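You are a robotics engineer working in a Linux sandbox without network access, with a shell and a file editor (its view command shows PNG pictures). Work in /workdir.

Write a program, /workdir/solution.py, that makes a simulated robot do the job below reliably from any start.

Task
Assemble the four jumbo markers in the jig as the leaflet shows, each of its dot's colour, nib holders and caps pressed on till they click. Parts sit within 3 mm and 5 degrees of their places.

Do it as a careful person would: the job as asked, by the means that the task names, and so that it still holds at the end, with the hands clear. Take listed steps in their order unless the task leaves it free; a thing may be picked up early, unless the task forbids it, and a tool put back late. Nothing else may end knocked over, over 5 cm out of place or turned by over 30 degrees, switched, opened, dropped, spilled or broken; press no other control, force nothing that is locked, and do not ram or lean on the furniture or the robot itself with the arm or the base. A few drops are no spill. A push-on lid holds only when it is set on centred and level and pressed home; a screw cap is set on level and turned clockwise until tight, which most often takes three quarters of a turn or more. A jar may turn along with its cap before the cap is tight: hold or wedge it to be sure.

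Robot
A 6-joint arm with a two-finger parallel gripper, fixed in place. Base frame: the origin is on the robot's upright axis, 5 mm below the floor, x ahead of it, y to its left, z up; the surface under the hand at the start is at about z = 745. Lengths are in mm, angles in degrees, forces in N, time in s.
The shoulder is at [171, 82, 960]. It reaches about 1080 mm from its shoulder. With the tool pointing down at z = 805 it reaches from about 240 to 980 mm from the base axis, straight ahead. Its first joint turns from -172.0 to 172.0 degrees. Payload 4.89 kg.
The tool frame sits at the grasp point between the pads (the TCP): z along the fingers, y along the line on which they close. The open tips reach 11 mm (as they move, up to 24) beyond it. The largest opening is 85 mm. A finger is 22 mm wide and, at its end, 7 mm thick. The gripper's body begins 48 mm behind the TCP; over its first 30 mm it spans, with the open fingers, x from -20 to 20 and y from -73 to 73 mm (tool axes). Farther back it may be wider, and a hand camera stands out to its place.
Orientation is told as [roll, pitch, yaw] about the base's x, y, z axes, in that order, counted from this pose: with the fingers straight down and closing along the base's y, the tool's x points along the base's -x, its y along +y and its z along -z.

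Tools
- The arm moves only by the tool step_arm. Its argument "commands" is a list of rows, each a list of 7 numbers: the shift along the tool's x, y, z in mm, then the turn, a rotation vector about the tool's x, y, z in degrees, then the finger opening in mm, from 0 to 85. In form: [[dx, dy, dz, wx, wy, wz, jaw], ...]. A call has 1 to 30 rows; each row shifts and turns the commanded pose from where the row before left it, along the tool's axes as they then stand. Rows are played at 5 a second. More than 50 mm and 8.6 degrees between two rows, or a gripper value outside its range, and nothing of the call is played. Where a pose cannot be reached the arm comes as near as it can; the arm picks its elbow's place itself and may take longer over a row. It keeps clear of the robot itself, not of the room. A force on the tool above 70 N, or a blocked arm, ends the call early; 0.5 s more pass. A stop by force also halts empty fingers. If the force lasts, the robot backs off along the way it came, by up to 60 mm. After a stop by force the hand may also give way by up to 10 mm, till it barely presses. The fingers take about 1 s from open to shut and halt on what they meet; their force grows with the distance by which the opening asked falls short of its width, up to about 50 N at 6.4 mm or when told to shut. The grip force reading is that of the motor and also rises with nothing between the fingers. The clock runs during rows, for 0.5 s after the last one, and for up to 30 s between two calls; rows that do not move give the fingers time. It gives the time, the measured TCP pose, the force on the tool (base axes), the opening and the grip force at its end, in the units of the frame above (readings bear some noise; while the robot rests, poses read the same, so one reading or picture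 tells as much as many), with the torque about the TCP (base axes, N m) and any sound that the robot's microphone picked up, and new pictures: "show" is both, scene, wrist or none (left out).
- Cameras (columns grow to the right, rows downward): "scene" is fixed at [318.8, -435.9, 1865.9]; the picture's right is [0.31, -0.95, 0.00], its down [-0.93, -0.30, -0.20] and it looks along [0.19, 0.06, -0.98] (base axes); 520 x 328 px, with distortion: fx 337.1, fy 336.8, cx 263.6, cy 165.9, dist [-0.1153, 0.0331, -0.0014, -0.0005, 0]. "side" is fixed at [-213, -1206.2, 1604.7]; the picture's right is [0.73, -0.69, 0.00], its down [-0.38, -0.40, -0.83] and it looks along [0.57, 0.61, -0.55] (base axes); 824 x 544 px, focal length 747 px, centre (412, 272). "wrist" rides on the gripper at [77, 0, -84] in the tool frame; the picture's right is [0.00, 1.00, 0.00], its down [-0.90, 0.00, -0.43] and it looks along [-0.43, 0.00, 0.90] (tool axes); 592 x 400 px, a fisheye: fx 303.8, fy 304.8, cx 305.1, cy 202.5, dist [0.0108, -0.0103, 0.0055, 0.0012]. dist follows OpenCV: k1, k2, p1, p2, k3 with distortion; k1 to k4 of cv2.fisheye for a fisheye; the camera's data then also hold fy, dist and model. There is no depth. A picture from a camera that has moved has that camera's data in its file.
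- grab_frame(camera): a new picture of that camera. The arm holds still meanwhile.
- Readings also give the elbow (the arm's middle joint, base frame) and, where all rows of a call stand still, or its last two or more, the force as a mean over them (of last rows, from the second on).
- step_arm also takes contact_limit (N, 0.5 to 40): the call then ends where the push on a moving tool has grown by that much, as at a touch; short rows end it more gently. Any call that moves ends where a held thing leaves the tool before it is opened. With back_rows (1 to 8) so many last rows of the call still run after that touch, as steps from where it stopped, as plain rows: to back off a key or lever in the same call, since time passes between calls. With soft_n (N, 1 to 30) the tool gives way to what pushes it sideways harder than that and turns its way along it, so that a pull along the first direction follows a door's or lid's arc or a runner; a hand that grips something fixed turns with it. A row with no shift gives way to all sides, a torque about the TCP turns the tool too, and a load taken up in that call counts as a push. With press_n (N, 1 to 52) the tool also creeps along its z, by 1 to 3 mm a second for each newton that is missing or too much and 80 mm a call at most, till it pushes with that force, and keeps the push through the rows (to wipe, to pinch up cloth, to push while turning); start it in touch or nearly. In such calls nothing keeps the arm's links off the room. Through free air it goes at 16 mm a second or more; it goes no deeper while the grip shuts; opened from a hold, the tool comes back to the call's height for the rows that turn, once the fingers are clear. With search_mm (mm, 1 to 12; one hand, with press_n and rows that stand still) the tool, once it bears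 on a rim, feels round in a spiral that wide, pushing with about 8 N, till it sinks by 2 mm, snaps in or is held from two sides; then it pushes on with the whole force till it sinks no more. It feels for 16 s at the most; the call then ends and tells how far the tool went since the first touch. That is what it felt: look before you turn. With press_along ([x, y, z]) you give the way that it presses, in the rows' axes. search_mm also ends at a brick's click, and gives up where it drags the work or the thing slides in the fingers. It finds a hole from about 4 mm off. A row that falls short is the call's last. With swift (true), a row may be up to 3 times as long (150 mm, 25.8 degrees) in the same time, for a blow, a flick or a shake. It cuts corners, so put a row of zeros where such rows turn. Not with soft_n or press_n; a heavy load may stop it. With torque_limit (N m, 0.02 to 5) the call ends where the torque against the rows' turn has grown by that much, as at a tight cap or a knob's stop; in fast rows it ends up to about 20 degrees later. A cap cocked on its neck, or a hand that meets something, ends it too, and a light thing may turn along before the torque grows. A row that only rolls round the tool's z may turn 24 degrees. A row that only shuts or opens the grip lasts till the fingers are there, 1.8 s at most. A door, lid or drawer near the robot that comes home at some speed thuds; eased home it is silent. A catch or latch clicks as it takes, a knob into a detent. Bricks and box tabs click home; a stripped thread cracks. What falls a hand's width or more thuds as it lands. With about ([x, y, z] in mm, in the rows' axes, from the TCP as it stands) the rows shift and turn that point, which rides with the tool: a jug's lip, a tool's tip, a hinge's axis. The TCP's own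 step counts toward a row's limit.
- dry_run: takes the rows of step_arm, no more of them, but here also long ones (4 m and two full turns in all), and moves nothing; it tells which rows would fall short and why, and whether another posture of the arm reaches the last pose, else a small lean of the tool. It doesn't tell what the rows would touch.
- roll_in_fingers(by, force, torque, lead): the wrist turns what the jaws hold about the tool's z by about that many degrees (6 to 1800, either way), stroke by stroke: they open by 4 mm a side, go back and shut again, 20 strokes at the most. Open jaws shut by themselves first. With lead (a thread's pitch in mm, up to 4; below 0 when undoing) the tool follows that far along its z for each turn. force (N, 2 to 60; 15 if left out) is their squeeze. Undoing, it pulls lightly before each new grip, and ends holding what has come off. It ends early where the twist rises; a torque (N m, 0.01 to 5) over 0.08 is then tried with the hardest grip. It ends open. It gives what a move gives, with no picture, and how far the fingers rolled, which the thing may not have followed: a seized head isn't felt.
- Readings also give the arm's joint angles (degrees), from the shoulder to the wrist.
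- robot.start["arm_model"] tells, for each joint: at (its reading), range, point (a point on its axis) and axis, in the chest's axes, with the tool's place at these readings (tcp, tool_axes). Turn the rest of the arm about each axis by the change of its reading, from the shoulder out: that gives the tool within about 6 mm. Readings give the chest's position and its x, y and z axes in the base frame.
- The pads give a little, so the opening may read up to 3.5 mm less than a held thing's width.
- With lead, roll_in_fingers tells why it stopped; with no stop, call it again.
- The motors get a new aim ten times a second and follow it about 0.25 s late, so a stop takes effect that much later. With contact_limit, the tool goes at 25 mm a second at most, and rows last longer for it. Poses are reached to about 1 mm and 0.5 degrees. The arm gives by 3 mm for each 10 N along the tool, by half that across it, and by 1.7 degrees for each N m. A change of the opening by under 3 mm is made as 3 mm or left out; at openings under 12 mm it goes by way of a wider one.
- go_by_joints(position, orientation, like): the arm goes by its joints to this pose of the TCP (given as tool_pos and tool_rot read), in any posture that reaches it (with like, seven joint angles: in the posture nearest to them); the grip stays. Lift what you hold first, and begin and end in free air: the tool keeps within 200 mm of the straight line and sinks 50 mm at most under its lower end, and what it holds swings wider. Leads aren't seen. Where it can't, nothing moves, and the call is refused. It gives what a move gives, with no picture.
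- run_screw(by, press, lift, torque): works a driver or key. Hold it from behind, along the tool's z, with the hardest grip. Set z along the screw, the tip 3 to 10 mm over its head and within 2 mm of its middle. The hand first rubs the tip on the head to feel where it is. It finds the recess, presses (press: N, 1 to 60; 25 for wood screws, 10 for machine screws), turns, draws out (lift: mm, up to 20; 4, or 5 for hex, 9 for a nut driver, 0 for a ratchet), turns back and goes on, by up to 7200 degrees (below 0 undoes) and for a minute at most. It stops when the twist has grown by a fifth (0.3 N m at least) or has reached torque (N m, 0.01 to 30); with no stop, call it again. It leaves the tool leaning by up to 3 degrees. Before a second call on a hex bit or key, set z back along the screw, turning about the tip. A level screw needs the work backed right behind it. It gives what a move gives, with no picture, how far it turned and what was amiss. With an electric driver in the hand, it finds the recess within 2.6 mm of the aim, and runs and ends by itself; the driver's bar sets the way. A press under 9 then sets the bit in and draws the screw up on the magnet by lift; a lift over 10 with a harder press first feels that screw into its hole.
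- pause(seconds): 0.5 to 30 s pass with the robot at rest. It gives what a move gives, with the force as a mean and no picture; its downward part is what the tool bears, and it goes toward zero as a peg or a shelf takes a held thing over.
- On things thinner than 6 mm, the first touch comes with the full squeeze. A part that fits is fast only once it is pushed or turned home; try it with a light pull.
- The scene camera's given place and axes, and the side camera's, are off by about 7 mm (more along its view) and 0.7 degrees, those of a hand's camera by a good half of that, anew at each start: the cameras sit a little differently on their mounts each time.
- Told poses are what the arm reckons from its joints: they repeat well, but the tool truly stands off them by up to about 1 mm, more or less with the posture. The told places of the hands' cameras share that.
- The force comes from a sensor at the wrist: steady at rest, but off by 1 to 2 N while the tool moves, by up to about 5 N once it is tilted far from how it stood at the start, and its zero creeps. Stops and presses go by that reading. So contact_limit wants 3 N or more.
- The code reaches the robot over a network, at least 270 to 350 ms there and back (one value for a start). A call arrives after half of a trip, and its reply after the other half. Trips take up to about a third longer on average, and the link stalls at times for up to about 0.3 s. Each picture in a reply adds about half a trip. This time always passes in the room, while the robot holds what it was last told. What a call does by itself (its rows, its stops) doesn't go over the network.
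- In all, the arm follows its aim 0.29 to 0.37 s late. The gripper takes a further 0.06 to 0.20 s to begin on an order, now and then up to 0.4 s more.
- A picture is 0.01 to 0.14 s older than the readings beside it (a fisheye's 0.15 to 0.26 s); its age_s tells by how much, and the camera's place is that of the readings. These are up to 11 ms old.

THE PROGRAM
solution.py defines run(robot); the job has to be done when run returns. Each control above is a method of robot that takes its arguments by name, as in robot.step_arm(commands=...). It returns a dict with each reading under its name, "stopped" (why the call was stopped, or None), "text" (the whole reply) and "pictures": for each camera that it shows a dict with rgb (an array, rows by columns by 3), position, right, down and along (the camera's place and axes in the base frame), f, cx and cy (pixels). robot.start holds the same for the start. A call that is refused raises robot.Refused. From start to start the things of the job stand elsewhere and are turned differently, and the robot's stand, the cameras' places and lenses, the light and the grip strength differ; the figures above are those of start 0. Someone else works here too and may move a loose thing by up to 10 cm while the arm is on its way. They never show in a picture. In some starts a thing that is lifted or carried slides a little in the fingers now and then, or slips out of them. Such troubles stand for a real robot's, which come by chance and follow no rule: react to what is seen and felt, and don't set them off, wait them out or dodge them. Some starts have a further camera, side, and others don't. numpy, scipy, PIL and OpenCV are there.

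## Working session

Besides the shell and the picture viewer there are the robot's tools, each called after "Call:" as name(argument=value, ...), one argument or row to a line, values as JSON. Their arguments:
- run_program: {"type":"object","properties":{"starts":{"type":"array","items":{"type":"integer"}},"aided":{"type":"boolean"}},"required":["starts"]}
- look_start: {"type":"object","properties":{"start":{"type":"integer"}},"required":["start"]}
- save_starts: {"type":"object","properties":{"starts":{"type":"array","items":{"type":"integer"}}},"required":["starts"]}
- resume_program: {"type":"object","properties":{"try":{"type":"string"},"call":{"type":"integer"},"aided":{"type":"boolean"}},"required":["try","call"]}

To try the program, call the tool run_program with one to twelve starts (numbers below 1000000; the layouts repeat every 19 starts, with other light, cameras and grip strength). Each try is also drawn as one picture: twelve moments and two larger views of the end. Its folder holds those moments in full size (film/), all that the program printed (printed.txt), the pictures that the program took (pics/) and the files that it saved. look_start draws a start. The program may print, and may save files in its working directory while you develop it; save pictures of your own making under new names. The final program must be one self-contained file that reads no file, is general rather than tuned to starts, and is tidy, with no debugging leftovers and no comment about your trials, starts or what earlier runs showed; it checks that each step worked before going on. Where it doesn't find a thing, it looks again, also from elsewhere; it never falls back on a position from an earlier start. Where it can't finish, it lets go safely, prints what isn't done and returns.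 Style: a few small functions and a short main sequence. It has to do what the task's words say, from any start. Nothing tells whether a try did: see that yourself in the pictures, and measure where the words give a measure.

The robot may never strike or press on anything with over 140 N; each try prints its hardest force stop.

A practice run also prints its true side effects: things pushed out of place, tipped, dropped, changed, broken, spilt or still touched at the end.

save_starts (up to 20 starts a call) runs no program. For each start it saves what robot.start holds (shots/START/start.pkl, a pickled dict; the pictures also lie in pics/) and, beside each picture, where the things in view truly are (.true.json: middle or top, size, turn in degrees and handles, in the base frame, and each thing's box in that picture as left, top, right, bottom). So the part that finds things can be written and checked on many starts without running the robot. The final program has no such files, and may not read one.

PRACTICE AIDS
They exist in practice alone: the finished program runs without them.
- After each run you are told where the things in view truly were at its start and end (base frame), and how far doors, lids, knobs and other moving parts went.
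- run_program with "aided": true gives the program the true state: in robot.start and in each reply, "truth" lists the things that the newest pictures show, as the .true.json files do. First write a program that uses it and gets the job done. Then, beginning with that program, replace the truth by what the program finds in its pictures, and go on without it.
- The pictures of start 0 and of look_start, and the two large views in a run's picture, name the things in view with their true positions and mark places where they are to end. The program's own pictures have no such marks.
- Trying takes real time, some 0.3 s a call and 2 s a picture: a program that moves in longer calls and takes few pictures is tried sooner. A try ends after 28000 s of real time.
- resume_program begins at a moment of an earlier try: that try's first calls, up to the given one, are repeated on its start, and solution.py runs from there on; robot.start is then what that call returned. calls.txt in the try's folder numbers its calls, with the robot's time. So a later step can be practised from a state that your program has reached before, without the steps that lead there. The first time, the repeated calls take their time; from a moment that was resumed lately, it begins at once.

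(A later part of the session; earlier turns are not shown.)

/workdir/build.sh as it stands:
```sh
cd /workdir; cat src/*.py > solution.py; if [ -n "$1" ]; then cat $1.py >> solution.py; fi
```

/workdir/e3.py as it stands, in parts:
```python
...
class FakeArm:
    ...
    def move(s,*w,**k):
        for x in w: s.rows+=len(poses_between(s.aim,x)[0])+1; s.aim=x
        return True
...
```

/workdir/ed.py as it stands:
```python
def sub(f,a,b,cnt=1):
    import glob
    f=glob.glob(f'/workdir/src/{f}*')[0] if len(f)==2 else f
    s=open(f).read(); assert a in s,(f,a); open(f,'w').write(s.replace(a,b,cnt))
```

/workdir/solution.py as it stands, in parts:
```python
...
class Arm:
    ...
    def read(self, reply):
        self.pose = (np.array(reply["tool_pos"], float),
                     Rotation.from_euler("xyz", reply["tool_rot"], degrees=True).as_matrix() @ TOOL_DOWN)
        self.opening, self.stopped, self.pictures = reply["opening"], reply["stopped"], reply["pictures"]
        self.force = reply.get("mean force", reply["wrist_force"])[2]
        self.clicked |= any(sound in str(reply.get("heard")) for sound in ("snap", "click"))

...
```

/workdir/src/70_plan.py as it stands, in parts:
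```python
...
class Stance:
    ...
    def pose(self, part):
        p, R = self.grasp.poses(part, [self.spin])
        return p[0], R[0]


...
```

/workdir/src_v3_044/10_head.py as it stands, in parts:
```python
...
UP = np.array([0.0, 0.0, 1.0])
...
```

```bash
cd /workdir && cat src/50_parts.py src/60_scene.py
```

```text
# ---------------------------------------------------------------- the parts and how they look

@dataclass(frozen=True, eq=False)
class Kind:
    """A kind of part. Places along it count from its foot, the end that is down in the finished marker."""
    name: str
    length: float
    radius: float
    seat: float             # height of its foot over the table in the finished marker
    body: tuple             # from where to where it is coloured
    hold: tuple             # from where to where it may be gripped
    white: tuple = ()       # white stretches: from, to, radius
    trim: tuple = ()        # further coloured stretches
    mouth: tuple = ()       # place and radius of the open end, if that is what tells the ends apart

    def scaled(self, scale):
        return Kind(self.name, *(scale * np.array(v, float) for v in astuple(self)[1:]))

    @property
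    def clicks(self):
        return self.name in ("nib holder", "cap")

    @property
    def heart(self):
        return np.mean(self.body)

    def sag(self, rise):
        """How far the part hangs under its heart when its axis rises by that sine."""
        rims = [(0, self.radius), (self.body[1], self.radius)]
        rims += [(end, radius) for _, end, radius in (*self.white, *self.trim)]
        return np.max([(self.heart - along) * rise + radius * np.sqrt(1 - rise ** 2) for along, radius in rims], 0)


KINDS = (Kind("barrel", 84, 12.0, 5.9, (4, 69), (36, 74), white=((69, 74, 12), (74, 84, 10)), mouth=(84, 10.3)),
         Kind("ink core", 90, 7.0, 9.4, (0, 90), (66, 90)),
         Kind("nib holder", 50, 11.6, 79.8, (0, 23.4), (1, 23.4), white=((24, 33, 8.6),), trim=((42, 50, 3),)),
         Kind("cap", 37, 11.0, 102.7, (0, 37), (4, 36), mouth=(0, 11)))

# How each kind may rest: how likely that is, the tilt of its axis over the table, and whether it leans on something.
RESTS = {"barrel": ((1.0, 90, False), (0.9, 0, False), (0.7, -90, False), (0.8, 20, True)),
         "ink core": ((1.1, 90, False), (0.8, 0, False), (0.7, 20, True)),
         "nib holder": ((1.0, 0, False), (1.0, -19, False), (0.7, 90, False), (0.7, 15, True)),
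         "cap": ((1.0, 0, False), (0.7, 90, False), (0.7, 15, True))}


@dataclass(eq=False)
class Part:
    kind: Kind
    colour: str
    foot: np.ndarray
    axis: np.ndarray
    sunk: float = 0.0       # how much of it is hidden in a hole
    leaning: bool = False
    odds: float = 1.0       # of its resting this way
    match: float = 0.0      # how well it fitted the pictures, about 1 at best

    def at(self, along):
        return self.foot + np.multiply.outer(along, self.axis)

    @property
    def heart(self):
        return self.at(self.kind.heart)

    @property
    def upright(self):
        return abs(self.axis[2]) > 0.95

    @property
    def merit(self):
        return self.odds * self.match

    @property
    def name(self):
        return f"{self.colour} {self.kind.name}"

    def resting(self, floor, tilt):
        """The part with its heart over the same spot, but tilted so and resting on `floor`."""
        axis = heading(yaw_of(self.axis)) * np.cos(np.radians(tilt)) + UP * np.sin(np.radians(tilt))
        heart = np.r_[self.heart[:2], floor + self.kind.sag(axis[2])]
        return replace(self, foot=heart - self.kind.heart * axis, axis=axis)

    def likely_rests(self, floor):
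        """The ways in which a part that was laid here may have settled."""
        tilts = [tilt for odds, tilt, _ in RESTS[self.kind.name] if odds == 1 and tilt < 90]
        return [self.resting(floor, tilt) for tilt in tilts] or [self]

    def along(self, axis):
        return replace(self, foot=self.heart - self.kind.heart * axis, axis=axis)

    def turned(self, angle):
        return self.along(turn(angle * UP) @ self.axis)

    def both_ways(self):
        return self, self.along(-self.axis)


def edge_contrast(view, paint, stretch, feet, axes, blur, count, sleeve=False, footless=False):
    """For each pose of a cylinder: how much more of the paint lies just inside its outline than just outside.

    Of a sleeve the ends are hidden, so that only the near halves of its rims show.
    """
    start, end, radius = stretch
    sight = feet + (start + end) / 2 * axes - view.eye
    margin = (1.6 * np.linalg.norm(sight[0]) / view.focal[0]) + blur
    side = unit(np.cross(axes, sight) + 1e-6)[:, None]
    near = np.cross(axes, side[:, 0])[:, None]
    along = np.linspace(start, end, 2 * count + 1)[1::2, None]
    line = feet[:, None] + along * axes[:, None]
    points, normals = [line + radius * side, line - radius * side], [side + 0 * line, 0 * line - side]
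    angles = np.linspace(0, np.pi, count + 2)[1:-1, None]
    for place, way in ((start, -1), (end, 1))[footless:]:
        rim = (feet + place * axes)[:, None]
        sight = unit(rim - view.eye)
        slant = (sight * axes[:, None]).sum(-1, keepdims=True)
        half = 1 if sleeve else np.sign(way * slant)
        points.append(rim + radius * (np.cos(angles) * side + half * np.sin(angles) * near))
        normals.append(unit(np.cos(angles) * half * way * slant * side
                            + way * np.sin(angles) * unit(axes[:, None] - slant * sight + 1e-6)))
    points, normals = np.concatenate(points, 1), np.concatenate(normals, 1)
    inside = view.sample(paint, points - min(margin, 0.7 * radius) * normals)
    return (inside - view.sample(paint, points + margin * normals)).clip(-0.5, 1).mean(1)


def likeness(part, views, feet, axes, blur):
    """For each pose: how well the part would explain the pictures, about 1 at best."""
    kind, total = part.kind, 0
    labelled, stretch = kind.name == "barrel", (max(kind.body[0], part.sunk), kind.body[1], kind.radius)
    for view in views:
        body = edge_contrast(view, part.colour, stretch, feet, axes, blur, 6, sleeve=labelled)
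        rest = [edge_contrast(view, paint, other, feet, axes, blur / 2, 3, footless=True)
                for paint, others in (("white", kind.white), (part.colour, kind.trim)) for other in others]
        total += 0.7 * body + 0.45 * np.mean(rest, 0) if rest else body
    return total / len(views) * (1.4 if labelled else 1.0)


def climb(score, start, spread, rounds):
    """A random search for the highest score, with a spread that narrows from round to round."""
    random, best = np.random.default_rng(0), np.array([start], float)
    for k in range(rounds):
        tries = best[random.integers(len(best), size=100)] + random.normal(size=(100, len(start))) * spread * 0.62 ** k
        tries[:len(best)] = best
        scores = score(tries, 0.4 * spread[0] * 0.62 ** k if k < rounds - 1 else 0)
        best = tries[np.argsort(-scores)[:8]]
    return best[0], scores.max()


def fit_part(guess, views, floor, spread, rounds=9):
    """The best pose near `guess`; `spread` is that of the place, the height over `floor`, the yaw and the tilt."""
    kind = guess.kind

    def poses(x):
        yaw, tilt = np.radians(x[:, 3:].T)
        axes = np.stack([np.cos(yaw) * np.cos(tilt), np.sin(yaw) * np.cos(tilt), np.sin(tilt)], -1)
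        return np.c_[x[:, :2], floor + np.abs(x[:, 2]) + kind.sag(axes[:, 2])] - kind.heart * axes, axes

    rise = np.clip(guess.axis[2], -1, 1)
    height = max(guess.heart[2] - kind.sag(rise) - floor, 0)
    start = [*guess.heart[:2], height, yaw_of(guess.axis), np.degrees(np.arcsin(rise))]
    x, match = climb(lambda x, blur: likeness(guess, views, *poses(x), blur),
                     start, np.array([spread[0], *spread], float), rounds)
    feet, axes = poses(x[None])
    return replace(guess, foot=feet[0], axis=axes[0], match=match)


def hollowness(part, views):
    """How much darker the part's mouth is than the rim all round it; None if no picture looks into the mouth."""
    along, radius = part.kind.mouth
    mouth, outward = part.at(along), part.axis * (1 if along else -1)
    views = [view for view in views if unit(view.eye - mouth) @ outward > 0.45 and view.shows(mouth)]
    if not views:
        return None
    view = max(views, key=lambda view: unit(view.eye - mouth) @ outward)
    steps = np.array(list(itertools.product(np.linspace(-2, 2, 9), repeat=2)))
    middles = (mouth + steps @ across(unit(view.eye - mouth)))[:, None]
    ring = radius * blend(*across(part.axis), np.arange(0, 360, 20))
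    rim, inside = (view.sample("light", middles + share * ring) + 0.02 for share in (0.88, 0.5))
    return np.percentile(np.log(rim / inside), 25, axis=1).max()


# ---------------------------------------------------------------- what stands on the table

@dataclass
class Block:
    """An obstacle that is solid down to the table: a rectangle with rounded corners, and a top."""
    middle: np.ndarray
    yaw: float
    half: tuple
    top: float
    rounding: float = 0.0
    slope: float = 0.0      # of the top along the yaw

    def distance(self, points):
        (cos, sin, _), x, y = heading(self.yaw), points[..., 0] - self.middle[0], points[..., 1] - self.middle[1]
        x, y = cos * x + sin * y, cos * y - sin * x
        beside = corner_distance(np.abs(x) - self.half[0] + self.rounding, np.abs(y) - self.half[1] + self.rounding)
        above = (points[..., 2] - self.top - self.slope * x) / np.hypot(1, self.slope)
        return corner_distance(beside - self.rounding, above)


def corner_distance(a, b):
    return np.hypot(np.maximum(a, 0), np.maximum(b, 0)) + np.minimum(np.maximum(a, b), 0)


def distance_to(blocks, points):
    """From each point to the nearest block, up to 100 mm."""
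    low, high = points.reshape(-1, 3).min(0), points.reshape(-1, 3).max(0)
    nearest = np.full(points.shape[:-1], 100.0)
    for block in blocks:
        if np.linalg.norm((block.middle - block.middle.clip(low, high))[:2]) < np.hypot(*block.half) + 100:
            nearest = np.minimum(nearest, block.distance(points))
    return nearest


def block_of(part):
    kind, rise = part.kind, part.axis[2]
    level = np.sqrt(max(1 - rise ** 2, 0))
    middle, yaw = part.at(kind.length / 2), yaw_of(part.axis)
    half = (kind.length / 2 * level + kind.radius * abs(rise), kind.radius)
    if abs(rise) > 0.7:
        return Block(middle, yaw, half, middle[2] + kind.length / 2 * abs(rise) + kind.radius * level, kind.radius)
    return Block(middle, yaw, half, middle[2] + kind.radius / level, 3.0, rise / level)


def leaflet_blocks(jig, edge, yaw, half_width):
    """The leaning face of the leaflet, by the middle of its lower edge, and the room behind it."""
    slope = 1 / np.tan(np.radians(LEAFLET_LEAN))
    depth, halfway = LEAFLET_HEIGHT / slope, jig.table + LEAFLET_HEIGHT / 2
    return [Block(edge + heading(yaw) * (depth / 2 - 3), yaw, (depth / 2, half_width), halfway, slope=slope),
            Block(edge + heading(yaw) * (depth + 77), yaw, (80, half_width), jig.table + LEAFLET_HEIGHT)]


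def find_leaflet(views, jig):
    """The leaflet as an obstacle. Its lower edge is the strongest long step from dark to bright behind the jig."""
    def step_map(yaw):
        grid = np.stack(np.meshgrid(np.arange(110, 400, 3.0), np.arange(-600, 600, 3.0), jig.table - jig.middle[2]), -1)
        points = jig.middle + grid[:, :, 0] @ turn(yaw * UP).T
        layers = np.ma.array([view.sample("light", points) for view in views],
                             mask=[~view.shows(points) for view in views])
        light = np.log(np.ma.median(layers, 0) + 0.05)
        step = (light[:, 3:] - light[:, :-3]).filled(0).clip(-0.1, 0.5)
        step = cv2.blur(step, (1, int(LEAFLET_WIDTH / 3)), borderType=cv2.BORDER_CONSTANT)
        row, column = np.unravel_index(step.argmax(), step.shape)
        return step.max(), yaw, points[row, column + 1]

    yaw = max(step_map(jig.yaw + d) for d in np.arange(-18, 19, 3.0))[1]
    _, yaw, edge = max(step_map(yaw + d) for d in np.arange(-2, 2.1, 1.0))
    return leaflet_blocks(jig, edge, yaw, LEAFLET_WIDTH / 2 + 30)


def overlap(a, b):
    ends = [part.at(np.linspace(0.15, 0.85, 6) * part.kind.length) for part in (a, b)]
    return np.linalg.norm(ends[0][:, None] - ends[1], axis=-1).min() < 0.75 * (a.kind.radius + b.kind.radius)


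class Scene:
    """What is known of the table: the fixed things, the loose parts and the parts in the jig, by name."""

    def __init__(self, jig):
        self.jig, self.table, self.loose, self.built = jig, jig.table, {}, {}
        self.last_seen = {}     # places of parts that have gone from there
        self.felt = {}          # true axes of caps that turned out to be upside down
        self.kinds = [kind.scaled(jig.scale) for kind in KINDS]
        self.plates = self.plate(jig.middle, JIG_EDGES, JIG_HEIGHT)
        self.tall = [Block(jig.middle + heading(jig.yaw) * (WALL_DISTANCE + 500), jig.yaw, (500, 3000), 3000)]

    def plate(self, middle, edges, height, spare=0.0):
        """A holder for four parts with a lug at each end; `edges` count from `middle`."""
        scale, yaw = self.jig.scale, self.jig.yaw
        middle = middle + heading(yaw) * scale * np.mean(edges)
        half_length = scale * PLATE_LENGTH / 2 + spare
        return [Block(middle, yaw, (scale * np.ptp(edges) / 2, half_length), self.table + scale * height),
                Block(middle, yaw, (11.0, half_length + 22), self.table + 7)]

    def layer(self, height):
        """An obstacle of that height all over the table."""
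        return [Block(self.jig.middle, 0, (2000, 2000), self.table + height)]

    def add_rack(self):
        """Places the rack by the ink cores that stand in it."""
        places = [part.foot @ self.jig.axes for part in self.loose.values() if part.sunk]
        if len(places) < 2:
            raise Trouble("the rack of ink cores wasn't found")
        ahead, left, _ = np.transpose(places)
        middle = self.jig.axes @ [np.median(ahead), (left.min() + left.max()) / 2, 0]
        unseen = max(3 * PITCH * self.jig.scale - np.ptp(left), 0)
        self.plates += self.plate(middle, RACK_EDGES, RACK_HEIGHT, unseen / 2)

    def seated(self, kind, colour):
        """The part as it is to stand in the jig."""
        foot = np.r_[self.jig.hole(colour)[:2], self.table + kind.seat]
        hidden = {"barrel": self.jig.middle[2], "ink core": self.table + self.kinds[0].seat + self.kinds[0].length}
        return Part(kind, colour, foot, UP, sunk=hidden.get(kind.name, foot[2]) - foot[2])

    def foreseen(self, part):
        """The scene without the part, at its fullest during the step that takes the part."""
        later, steps = copy.copy(self), self.kinds[:self.kinds.index(part.kind) + 1]
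        later.loose = {name: other for name, other in self.loose.items()
                       if other.kind not in steps[:-1] and name != part.name}
        seated = itertools.starmap(self.seated, itertools.product(steps, COLOURS))
        later.built = {other.name: other for other in seated}
        return later

    def missing(self):
        return [(kind, colour) for kind in self.kinds for colour in COLOURS
                if not {f"{colour} {kind.name}"} & {*self.loose, *self.built}]

    def forget(self, part):
        self.last_seen[part.name] = part.heart
        self.loose.pop(part.name, None)

    def forget_all(self, colour):
        self.loose = {name: part for name, part in self.loose.items() if part.colour != colour}
        self.last_seen = {name: place for name, place in self.last_seen.items() if not name.startswith(colour)}

    def parts(self):
        return [*self.loose.values(), *self.built.values()]

    def blocks(self, without=None):
        """All obstacles but the parts that overlap `without`."""
        others = [part for part in self.parts() if not (without and overlap(part, without))]
        return self.plates + self.tall + [block_of(part) for part in others]

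    def in_sight(self, eyes, part, along=None):
        """From which places nothing hides the part's body, or the places `along` it."""
        side = across(part.axis)[0] * 0.8 * part.kind.radius
        along = np.interp([0.35, 0.9], [0, 1], [part.sunk, part.kind.body[1]]) if along is None else along
        spots = np.concatenate([part.at(along) + side, part.at(along) - side])
        sights = spots + unit(eyes[:, None] - spots) * np.arange(8, 220, 9.0)[:, None, None, None]
        apart = [block for block in self.blocks(part) if block.distance(spots).max() > 0]
        return distance_to(apart, sights).min((0, 2)) > 0

    def views_of(self, part, views, most=5):
        """The pictures that show the part best."""
        ends = part.at(np.maximum(part.kind.body, part.sunk))
        clear = self.in_sight(np.array([view.eye for view in views]), part) if views else []
        views = [view for view, free in zip(views, clear) if free and view.shows(ends).all()]
        return sorted(views, key=lambda view: -np.linalg.norm(np.cross(view.eye - part.heart, part.axis))
                      / np.sum((view.eye - part.heart) ** 2))[:most]

    def right_way_round(self, part, views):
        """The cap or barrel with its mouth at the end that looks open, unless its axis is known by feel."""
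        ways, eyes = part.both_ways(), np.array([view.eye for view in views])
        if not views:
            return part
        if part.name in self.felt and abs(part.axis @ self.felt[part.name]) > 0.95:
            return max(ways, key=lambda way: way.axis @ self.felt[part.name])
        darks = [hollowness(way, itertools.compress(views, self.in_sight(eyes, way, way.kind.mouth[:1])))
                 for way in ways]
        unseen = 0.42 if part.kind.name == "cap" else 0.1
        return ways[np.argmax([unseen if dark is None else dark for dark in darks])]

    def floor_under(self, part):
        under = [plate.top for plate in self.plates[::2] if plate.distance(np.r_[part.heart[:2], self.table]) < -3]
        return self.table + RACK_FLOOR if part.sunk else max(under, default=self.table)

    def refit(self, part, views):
        """The part's pose by these pictures, if it has hardly moved; None if they don't show its place."""
        views = self.views_of(part, views)
        spread = (3, 2, 8, 6) if part.leaning else (3, 0, 10, 0)
        return fit_part(part, views, self.floor_under(part), spread) if views else None

    def refresh(self, views, within=np.inf):
        """Fits the loose parts anew by the pictures taken `within` that distance, and forgets those that are gone."""
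        for part in list(self.loose.values()):
            shown = self.views_of(part, [view for view in views if np.linalg.norm(view.eye - part.heart) < within])
            now = self.refit(part, shown)
            if now and now.match < 0.4 * part.match:
                self.forget(part)
            elif len(shown) > 1:
                self.loose[part.name] = now

    def spots(self, views, middle, reach):
        """For each colour, the places round `middle` where most pictures agree on that colour."""
        grid = np.stack(np.meshgrid(*(np.arange(-r, r, 4.0) for r in reach), 0), -1)[:, :, 0] @ self.jig.axes.T
        votes = dict.fromkeys(COLOURS, 0)
        for height in (13, 45):
            points = grid + [*middle[:2], self.table + height]
            shown = np.array([view.shows(points) / np.linalg.norm(points - view.eye, axis=-1) for view in views])
            shown *= distance_to(self.blocks(), points) > 3
            shown *= (points - self.jig.middle) @ self.jig.axes[:, 0] > -TABLE_FRONT
            for colour in COLOURS:
                vote = (shown * [view.sample(colour, points).clip(0, 1) for view in views]).sum(0)
                vote = cv2.GaussianBlur(vote / (shown.sum(0) + 1e-3), (0, 0), 1.2)
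                votes[colour] = np.maximum(votes[colour], vote)
        peaks = {colour: (vote == cv2.dilate(vote, np.ones((9, 9)))) & (vote > 0.25) for colour, vote in votes.items()}
        return {colour: points[peak][np.argsort(-votes[colour][peak])[:10]] for colour, peak in peaks.items()}

    def guesses(self, kind, colour, spot):
        """Such a part at the spot in each way in which it may rest there, with the height of what it rests on."""
        along, room = heading(self.jig.yaw + 90), distance_to(self.blocks(), spot)
        for odds, tilt, leaning in RESTS[kind.name]:
            guess = Part(kind, colour, spot - kind.heart * along, along, leaning=leaning, odds=odds)
            in_rack = len(self.plates) == 2 or self.floor_under(guess) > self.table
            if kind.name == "ink core" and tilt == 90 and in_rack:
                guess.sunk = RACK_HEIGHT - RACK_FLOOR
            if not leaning or room < 0.6 * kind.length:
                yield guess.resting(self.floor_under(guess), tilt), self.floor_under(guess)

    def identify(self, kind, colour, spot, views):
        """The likeliest way in which such a part rests at the spot, or None."""
        found = []
        for guess, floor in self.guesses(kind, colour, spot):
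            shown = max(self.views_of(guess, views), self.views_of(guess.turned(90), views), key=len)
            spread = (10, 4, 180, 25) if guess.leaning else (6, 0, 180, 0)
            if shown and (rough := fit_part(guess, shown, floor, spread, rounds=4)).match > 0.2:
                shown = self.views_of(rough, views) or shown
                rough.odds *= 1 if len(shown) >= min(len(views), 2) else 0.7
                turns = (0,) if rough.upright else (0, 90, 180, 270) if kind.name == "nib holder" else (0, 180)
                found += [fit_part(rough.turned(angle), shown, floor, np.minimum(spread, [2, 2, 8, 8]), rounds=6)
                          for angle in turns]
        found = [part for part in found if part.merit > LEAST_MATCH and not (part.leaning and part.upright)]
        return max(found, key=lambda part: part.merit, default=None)

    def confirm(self, expected, views):
        """The part as close pictures show it; None if it is gone, or was mixed up with another of its colour."""
        self.forget(expected)
        alike = [kind for kind in self.kinds if kind is expected.kind
                 or kind.clicks and expected.kind.clicks and f"{expected.colour} {kind.name}" not in self.built]
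        found = filter(None, (self.identify(kind, expected.colour, expected.heart, views) for kind in alike))
        if part := max(found, key=lambda part: part.merit, default=None):
            self.last_seen[expected.name] = self.loose.get(part.name, expected).heart
            self.loose[part.name] = part
        return self.loose.get(expected.name)

    def detect(self, views, middle, reach):
        """Looks for the missing parts round `middle`, and shares out the patches of each colour among them."""
        def merit(parts):
            clash = any(overlap(a, b) for a, b in itertools.combinations(parts, 2))
            return -1 if clash else sum(part.merit for part in parts)

        spots, missing, known = self.spots(views, middle, reach), self.missing(), self.parts()
        for colour in COLOURS:
            options = []
            for kind in (kind for kind in self.kinds if (kind, colour) in missing):
                found = filter(None, (self.identify(kind, colour, spot, views) for spot in spots[colour]))
                found = [part for part in found if not any(overlap(part, other) for other in known)]
                options.append(sorted(found, key=lambda part: -part.merit)[:4] + [None])
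            choices = ([part for part in choice if part] for choice in itertools.product(*options))
            self.loose.update({part.name: part for part in max(choices, key=merit)})

    def update(self, views, middle, reach):
        if views:
            self.refresh(views)
            self.detect(views, middle, reach)
```

```bash
cd /workdir && python3 - <<'E'
from ed import sub
sub('80', """        arm.move((pose[0] - 4 * UP, pose[1]), contact_limit=4)
        if abs(arm.height - pose[0][2]) < 3.5:
""", """        touched = not arm.move((pose[0] - 9 * UP, pose[1]), step=3, contact_limit=4)
        if touched and arm.height < pose[0][2] + 3.5:
""")
E
cat exp.py | tail -60
```

```text
hook(Eyes,'inspect',after=lambda r,e,n:print('  #%d inspect'%SPY.n,desc(r[0]),len(r[1]),''))
_hol=hollowness
def hollowness(p,v):
    r=_hol(p,v); print('   hollow',p.name,p.axis.round(2),r if r is None else round(float(r),2)); return r
def inhand(h,s,p,R):
    aim=h.arm.aim; h.arm.wait(show='wrist'); h.arm.aim=aim
    q,Q=h.arm.pose; g=h.held[1].grasp; m=q+Q@(g.foot+g.axes[:,2]*s.kind.length/2)
    L=[t for t in SPY.truth if t['name'].split()[-1]==s.kind.name.split()[-1]]
    t=min(L,key=lambda t:np.linalg.norm(t['centre']-m),default=None)
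    print('   INHAND',s.name,t and ((t['centre']-m)@Q).round(1),t and t['tilt'])
    after_pic(View(h.arm.pictures['wrist'],h.arm.pose,h.arm.opening,h.eyes.mount),None)
hook(Eyes,'search',before=lambda e,n:print('  #%d SEARCH'%SPY.n,n),after=lambda r,e,n:print('   found',n in e.scene.loose and desc(e.scene.loose[n])))
hook(Eyes,'sees',before=lambda e,p:cur(p))
_fit_part=fit_part
def fit_part(g,*a,**k):
    r=_fit_part(g,*a,**k)
    if g is CUR[0] and callers()[1]=='sees': print('   #%d sees'%SPY.n,g.name,'m%.2f off'%r.match,(r.foot-g.foot).round(1),near_truth(g))
    return r
hook(Scene,'forget',before=lambda s,p:print('   FORGET',p.name) if callers()[0]=='refresh' else 0)
hook(Scene,'refit',after=lambda r,s,p,v:print('   hover',len(v),r and 'm%.2f moved %.1f %s'%(r.match,np.linalg.norm(r.heart-p.heart),near_truth(r))) if callers()[0]=='take' else 0)
hook(Hand,'take',before=lambda h,p,st,v:(cur(p),print('  #%d take'%SPY.n,p.name,'slant',round(angle_between(st.grasp.axes[:,2],-UP)),'w %.1f open %.1f cost %.0f'%(st.grasp.width,st.opening,st.cost))),after=lambda r,h,*a:print('   held',h.arm.opening))
hook(Hand,'lay',before=lambda h,p,st:print('  #%d lay'%SPY.n,p.name,p.heart.round()))
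hook(Hand,'roll',before=lambda h,p,po,st:print('  #%d roll'%SPY.n,p.name,st.round()))
for _n in ('sink_in','set_on'): hook(Hand,_n,before=lambda h,s,p,R:(SPY.truth and inhand(h,s,p,R),print('  #%d insert'%SPY.n,s.name,p.round(1))))
hook(Hand,'push_home',before=lambda h,s:print('  #%d PUSH'%SPY.n,s.name,round(s.at((s.kind.body[1] if s.kind.name=='nib holder' else s.kind.length)+24)[2],1)),after=lambda r,h,s:print('   pushed',r))
hook(Hand,'fit',before=lambda h,k,c:print('#%d t%.0f FIT'%(SPY.n,SPY.clock),c,k.name))
hook(Hand,'square_up',before=lambda h,s:print('the SQUARE',s.name))
hook(Hand,'recover',before=lambda h:print('  #%d RECOVER'%SPY.n,h.arm.opening))
def run(robot):
    global SPY
    sys.stdout=open('log.txt','w',buffering=1); SPY=Spy(robot); t0=time.time()
    try: _run(SPY)
    except Exception: traceback.print_exc(file=sys.stdout); traceback.print_exc(limit=-2,file=sys.__stdout__)
    print('END calls',SPY.n,'pics',SPY.npic,'clock',SPY.clock,'real %.0f cpu %.0f'%(time.time()-t0,time.process_time()))
    j=EYES[0].scene and EYES[0].scene.jig
    pickle.dump((KEEP[:250],EYES[0].mount,j and (j.middle,j.yaw,j.scale,j.order)),open('data.pkl','wb'))
def _run(robot):
    arm=Arm(robot); arm.jaw=arm.opening; eyes=Eyes(arm)
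    eyes.mount,j=pickle.load(open('/workdir/runs/044_start72/data.pkl','rb'))[1:]
    sc=eyes.scene=Scene(Jig(*j)); jig=sc.jig; hand=Hand(arm,eyes)
    sc.plates+=sc.plate(jig.middle+jig.axes@[11,315,0],RACK_EDGES,RACK_HEIGHT)
    for k in sc.kinds[:3]:
        for c in COLOURS if k.name!='nib holder' else ('green','red'): sc.built[f'{c} {k.name}']=sc.seated(k,c)
    wall=sc.tall; sc.tall=wall+leaflet_blocks(jig,jig.middle+200*heading(jig.yaw),jig.yaw,500)
    V=eyes.survey(); sc.tall=wall+find_leaflet(V,jig); sc.detect(V,jig.middle,WHOLE_TABLE)
    def to_wall(name,edge,sign,left):
        part,views=eyes.inspect(name); k=part.kind; out=heading(jig.yaw)*sign
        at=jig.middle+jig.axes@[edge*jig.scale,left,0]; at[2]=sc.table+k.radius
        for ax in (heading(jig.yaw+90),heading(jig.yaw-90)):
            laid=replace(part,foot=at+out*55-k.heart*ax,axis=ax)
            G=list(side_grasps(replace(k,hold=k.body),(90,))); G+=[g.half_turned() for g in G]
            S=[(p,best_stance(sc,sc.blocks(part),p.grasp,laid)) for p in stances(sc,G,part)]; S=[s for s in S if s[1]]
            if S: break
        hand.take(part,S[0][0],views); hand.lay(laid,S[0][1])
        R=pointing(jig.yaw,-sign*25); p=at+out*85-tip_at(0)*R[:,2]
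        travel(arm,sc,(p,R),0); arm.settle(3); arm.shift(-out*(85-k.radius-11),step=3,contact_limit=4); arm.settle(); arm.shift(out*10+UP*30,step=5)
        sc.loose[name]=replace(laid,foot=laid.foot-out*(55-k.radius))
    to_wall('green cap',-11,-1,-50); to_wall('red cap',48,1,-50); to_wall('blue nib holder',-11,-1,20)
    print('PLACED')
    do_step(hand,sc.kinds[2],['blue']); do_step(hand,sc.kinds[3],['green','red']); withdraw(arm)
```

```bash
cd /workdir && ./build.sh exp && python3 -c "import ast;ast.parse(open('solution.py').read())"
```

```text
(no output)
```

Call:
resume_program(
  try="044_start72",
  call=287,
  aided=true,
)

```text
start 72: the program ran to its end; ended at 1248 s after 185 calls; force stops 0; side effects: none; picture: runs/046_start72/film.png
truly, at the start (base frame, mm): marker barrel middle [502.0, -148.0, 792.0], turned 35.0 degrees; ink core middle [569.0, 77.0, 800.0], turned -88.0 degrees; marker barrel middle [603.0, -110.0, 778.0], turned 60.0 degrees; ink core middle [572.0, -30.0, 800.0], turned -88.0 degrees; marker barrel middle [682.0, -190.0, 792.0], turned 73.0 degrees; ink core middle [567.0, 130.0, 800.0], turned -88.0 degrees; marker barrel middle [604.0, 192.0, 792.0], turned 107.0 degrees; ink core middle [570.0, 24.0, 800.0], turned -88.0 degrees; nib holder middle [438.0, -376.0, 762.0], turned 152.0 degrees; jumbo cap middle [676.0, -401.0, 761.0], turned 63.0 degrees; nib holder middle [616.0, -612.0, 762.0], turned 175.0 degrees; jumbo cap middle [761.0, -477.0, 761.0], turned 165.0 degrees; nib holder middle [615.0, -704.0, 762.0], turned 83.0 degrees; jumbo cap middle [736.0, -364.0, 761.0], turned -163.0 degrees; nib holder middle [530.0, -279.0, 762.0], turned 132.0 degrees; jumbo cap middle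 [486.0, -460.0, 761.0], turned 132.0 degrees
truly, at the end (base frame, mm): marker barrel middle [590.0, -185.0, 798.0], turned -17.0 degrees; ink core middle [591.0, -185.0, 805.0], turned -125.0 degrees; marker barrel middle [592.0, -238.0, 798.0], turned 167.0 degrees; ink core middle [592.0, -238.0, 805.0], turned -107.0 degrees; marker barrel middle [593.0, -291.0, 798.0], turned 53.0 degrees; marker barrel middle [595.0, -344.0, 798.0], turned 58.0 degrees; nib holder middle [438.0, -376.0, 762.0], turned 152.0 degrees; jumbo cap middle [676.0, -401.0, 761.0], turned 63.0 degrees; nib holder middle [592.0, -239.0, 858.0], turned -74.0 degrees; jumbo cap middle [761.0, -477.0, 761.0], turned 165.0 degrees; nib holder middle [593.0, -291.0, 857.0], turned 166.0 degrees; jumbo cap middle [593.0, -291.0, 873.0], turned -100.0 degrees; nib holder middle [595.0, -343.0, 857.0], turned -177.0 degrees; jumbo cap middle [595.0, -343.0, 874.0], turned -111.0 degrees; leaflet middle [911.0, -354.0, 887.0], turned -88.0 degrees
```

```bash
cd /workdir && sed -n '/PLACED/,$p' runs/046_start72/log.txt | grep -E "roll|inspect|take|^the|lay" | cut -c1-150; ./build.sh dev
```

```text
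  #95 inspect blue nib holder m0.76 at [ 520.3 -213.9  760.8] ax [-0.85  0.42 -0.33] err [-0.3 -0.1 -0.8] tilt 110 dyaw -98 2 
  #95 take blue nib holder slant 66 w 23.7 open 37.7 cost 19
  #123 inspect green cap m0.71 at [ 526.2 -316.7  760.8] ax [ 0.01  1.   -0.  ] err [-0.2  0.7  0.2] tilt 90 dyaw -90 2 
  #123 take green cap slant 66 w 22.5 open 28.5 cost 26
  #147 inspect red cap m0.62 at [ 631.3 -314.1  760.8] ax [-0.02  1.   -0.  ] err [-1.3  1.1  0.2] tilt 90 dyaw -90 2 
  #147 take red cap slant 90 w 37.8 open 51.8 cost 42
  #153 lay red cap [ 447. -248.  761.]
  #163 inspect red cap m0.98 at [ 449.1 -242.9  760.8] ax [ 0.87 -0.5   0.  ] err [ 0.9 -0.1  0.2] tilt 90 dyaw -89 2 
  #163 take red cap slant 60 w 22.5 open 36.5 cost 3
```

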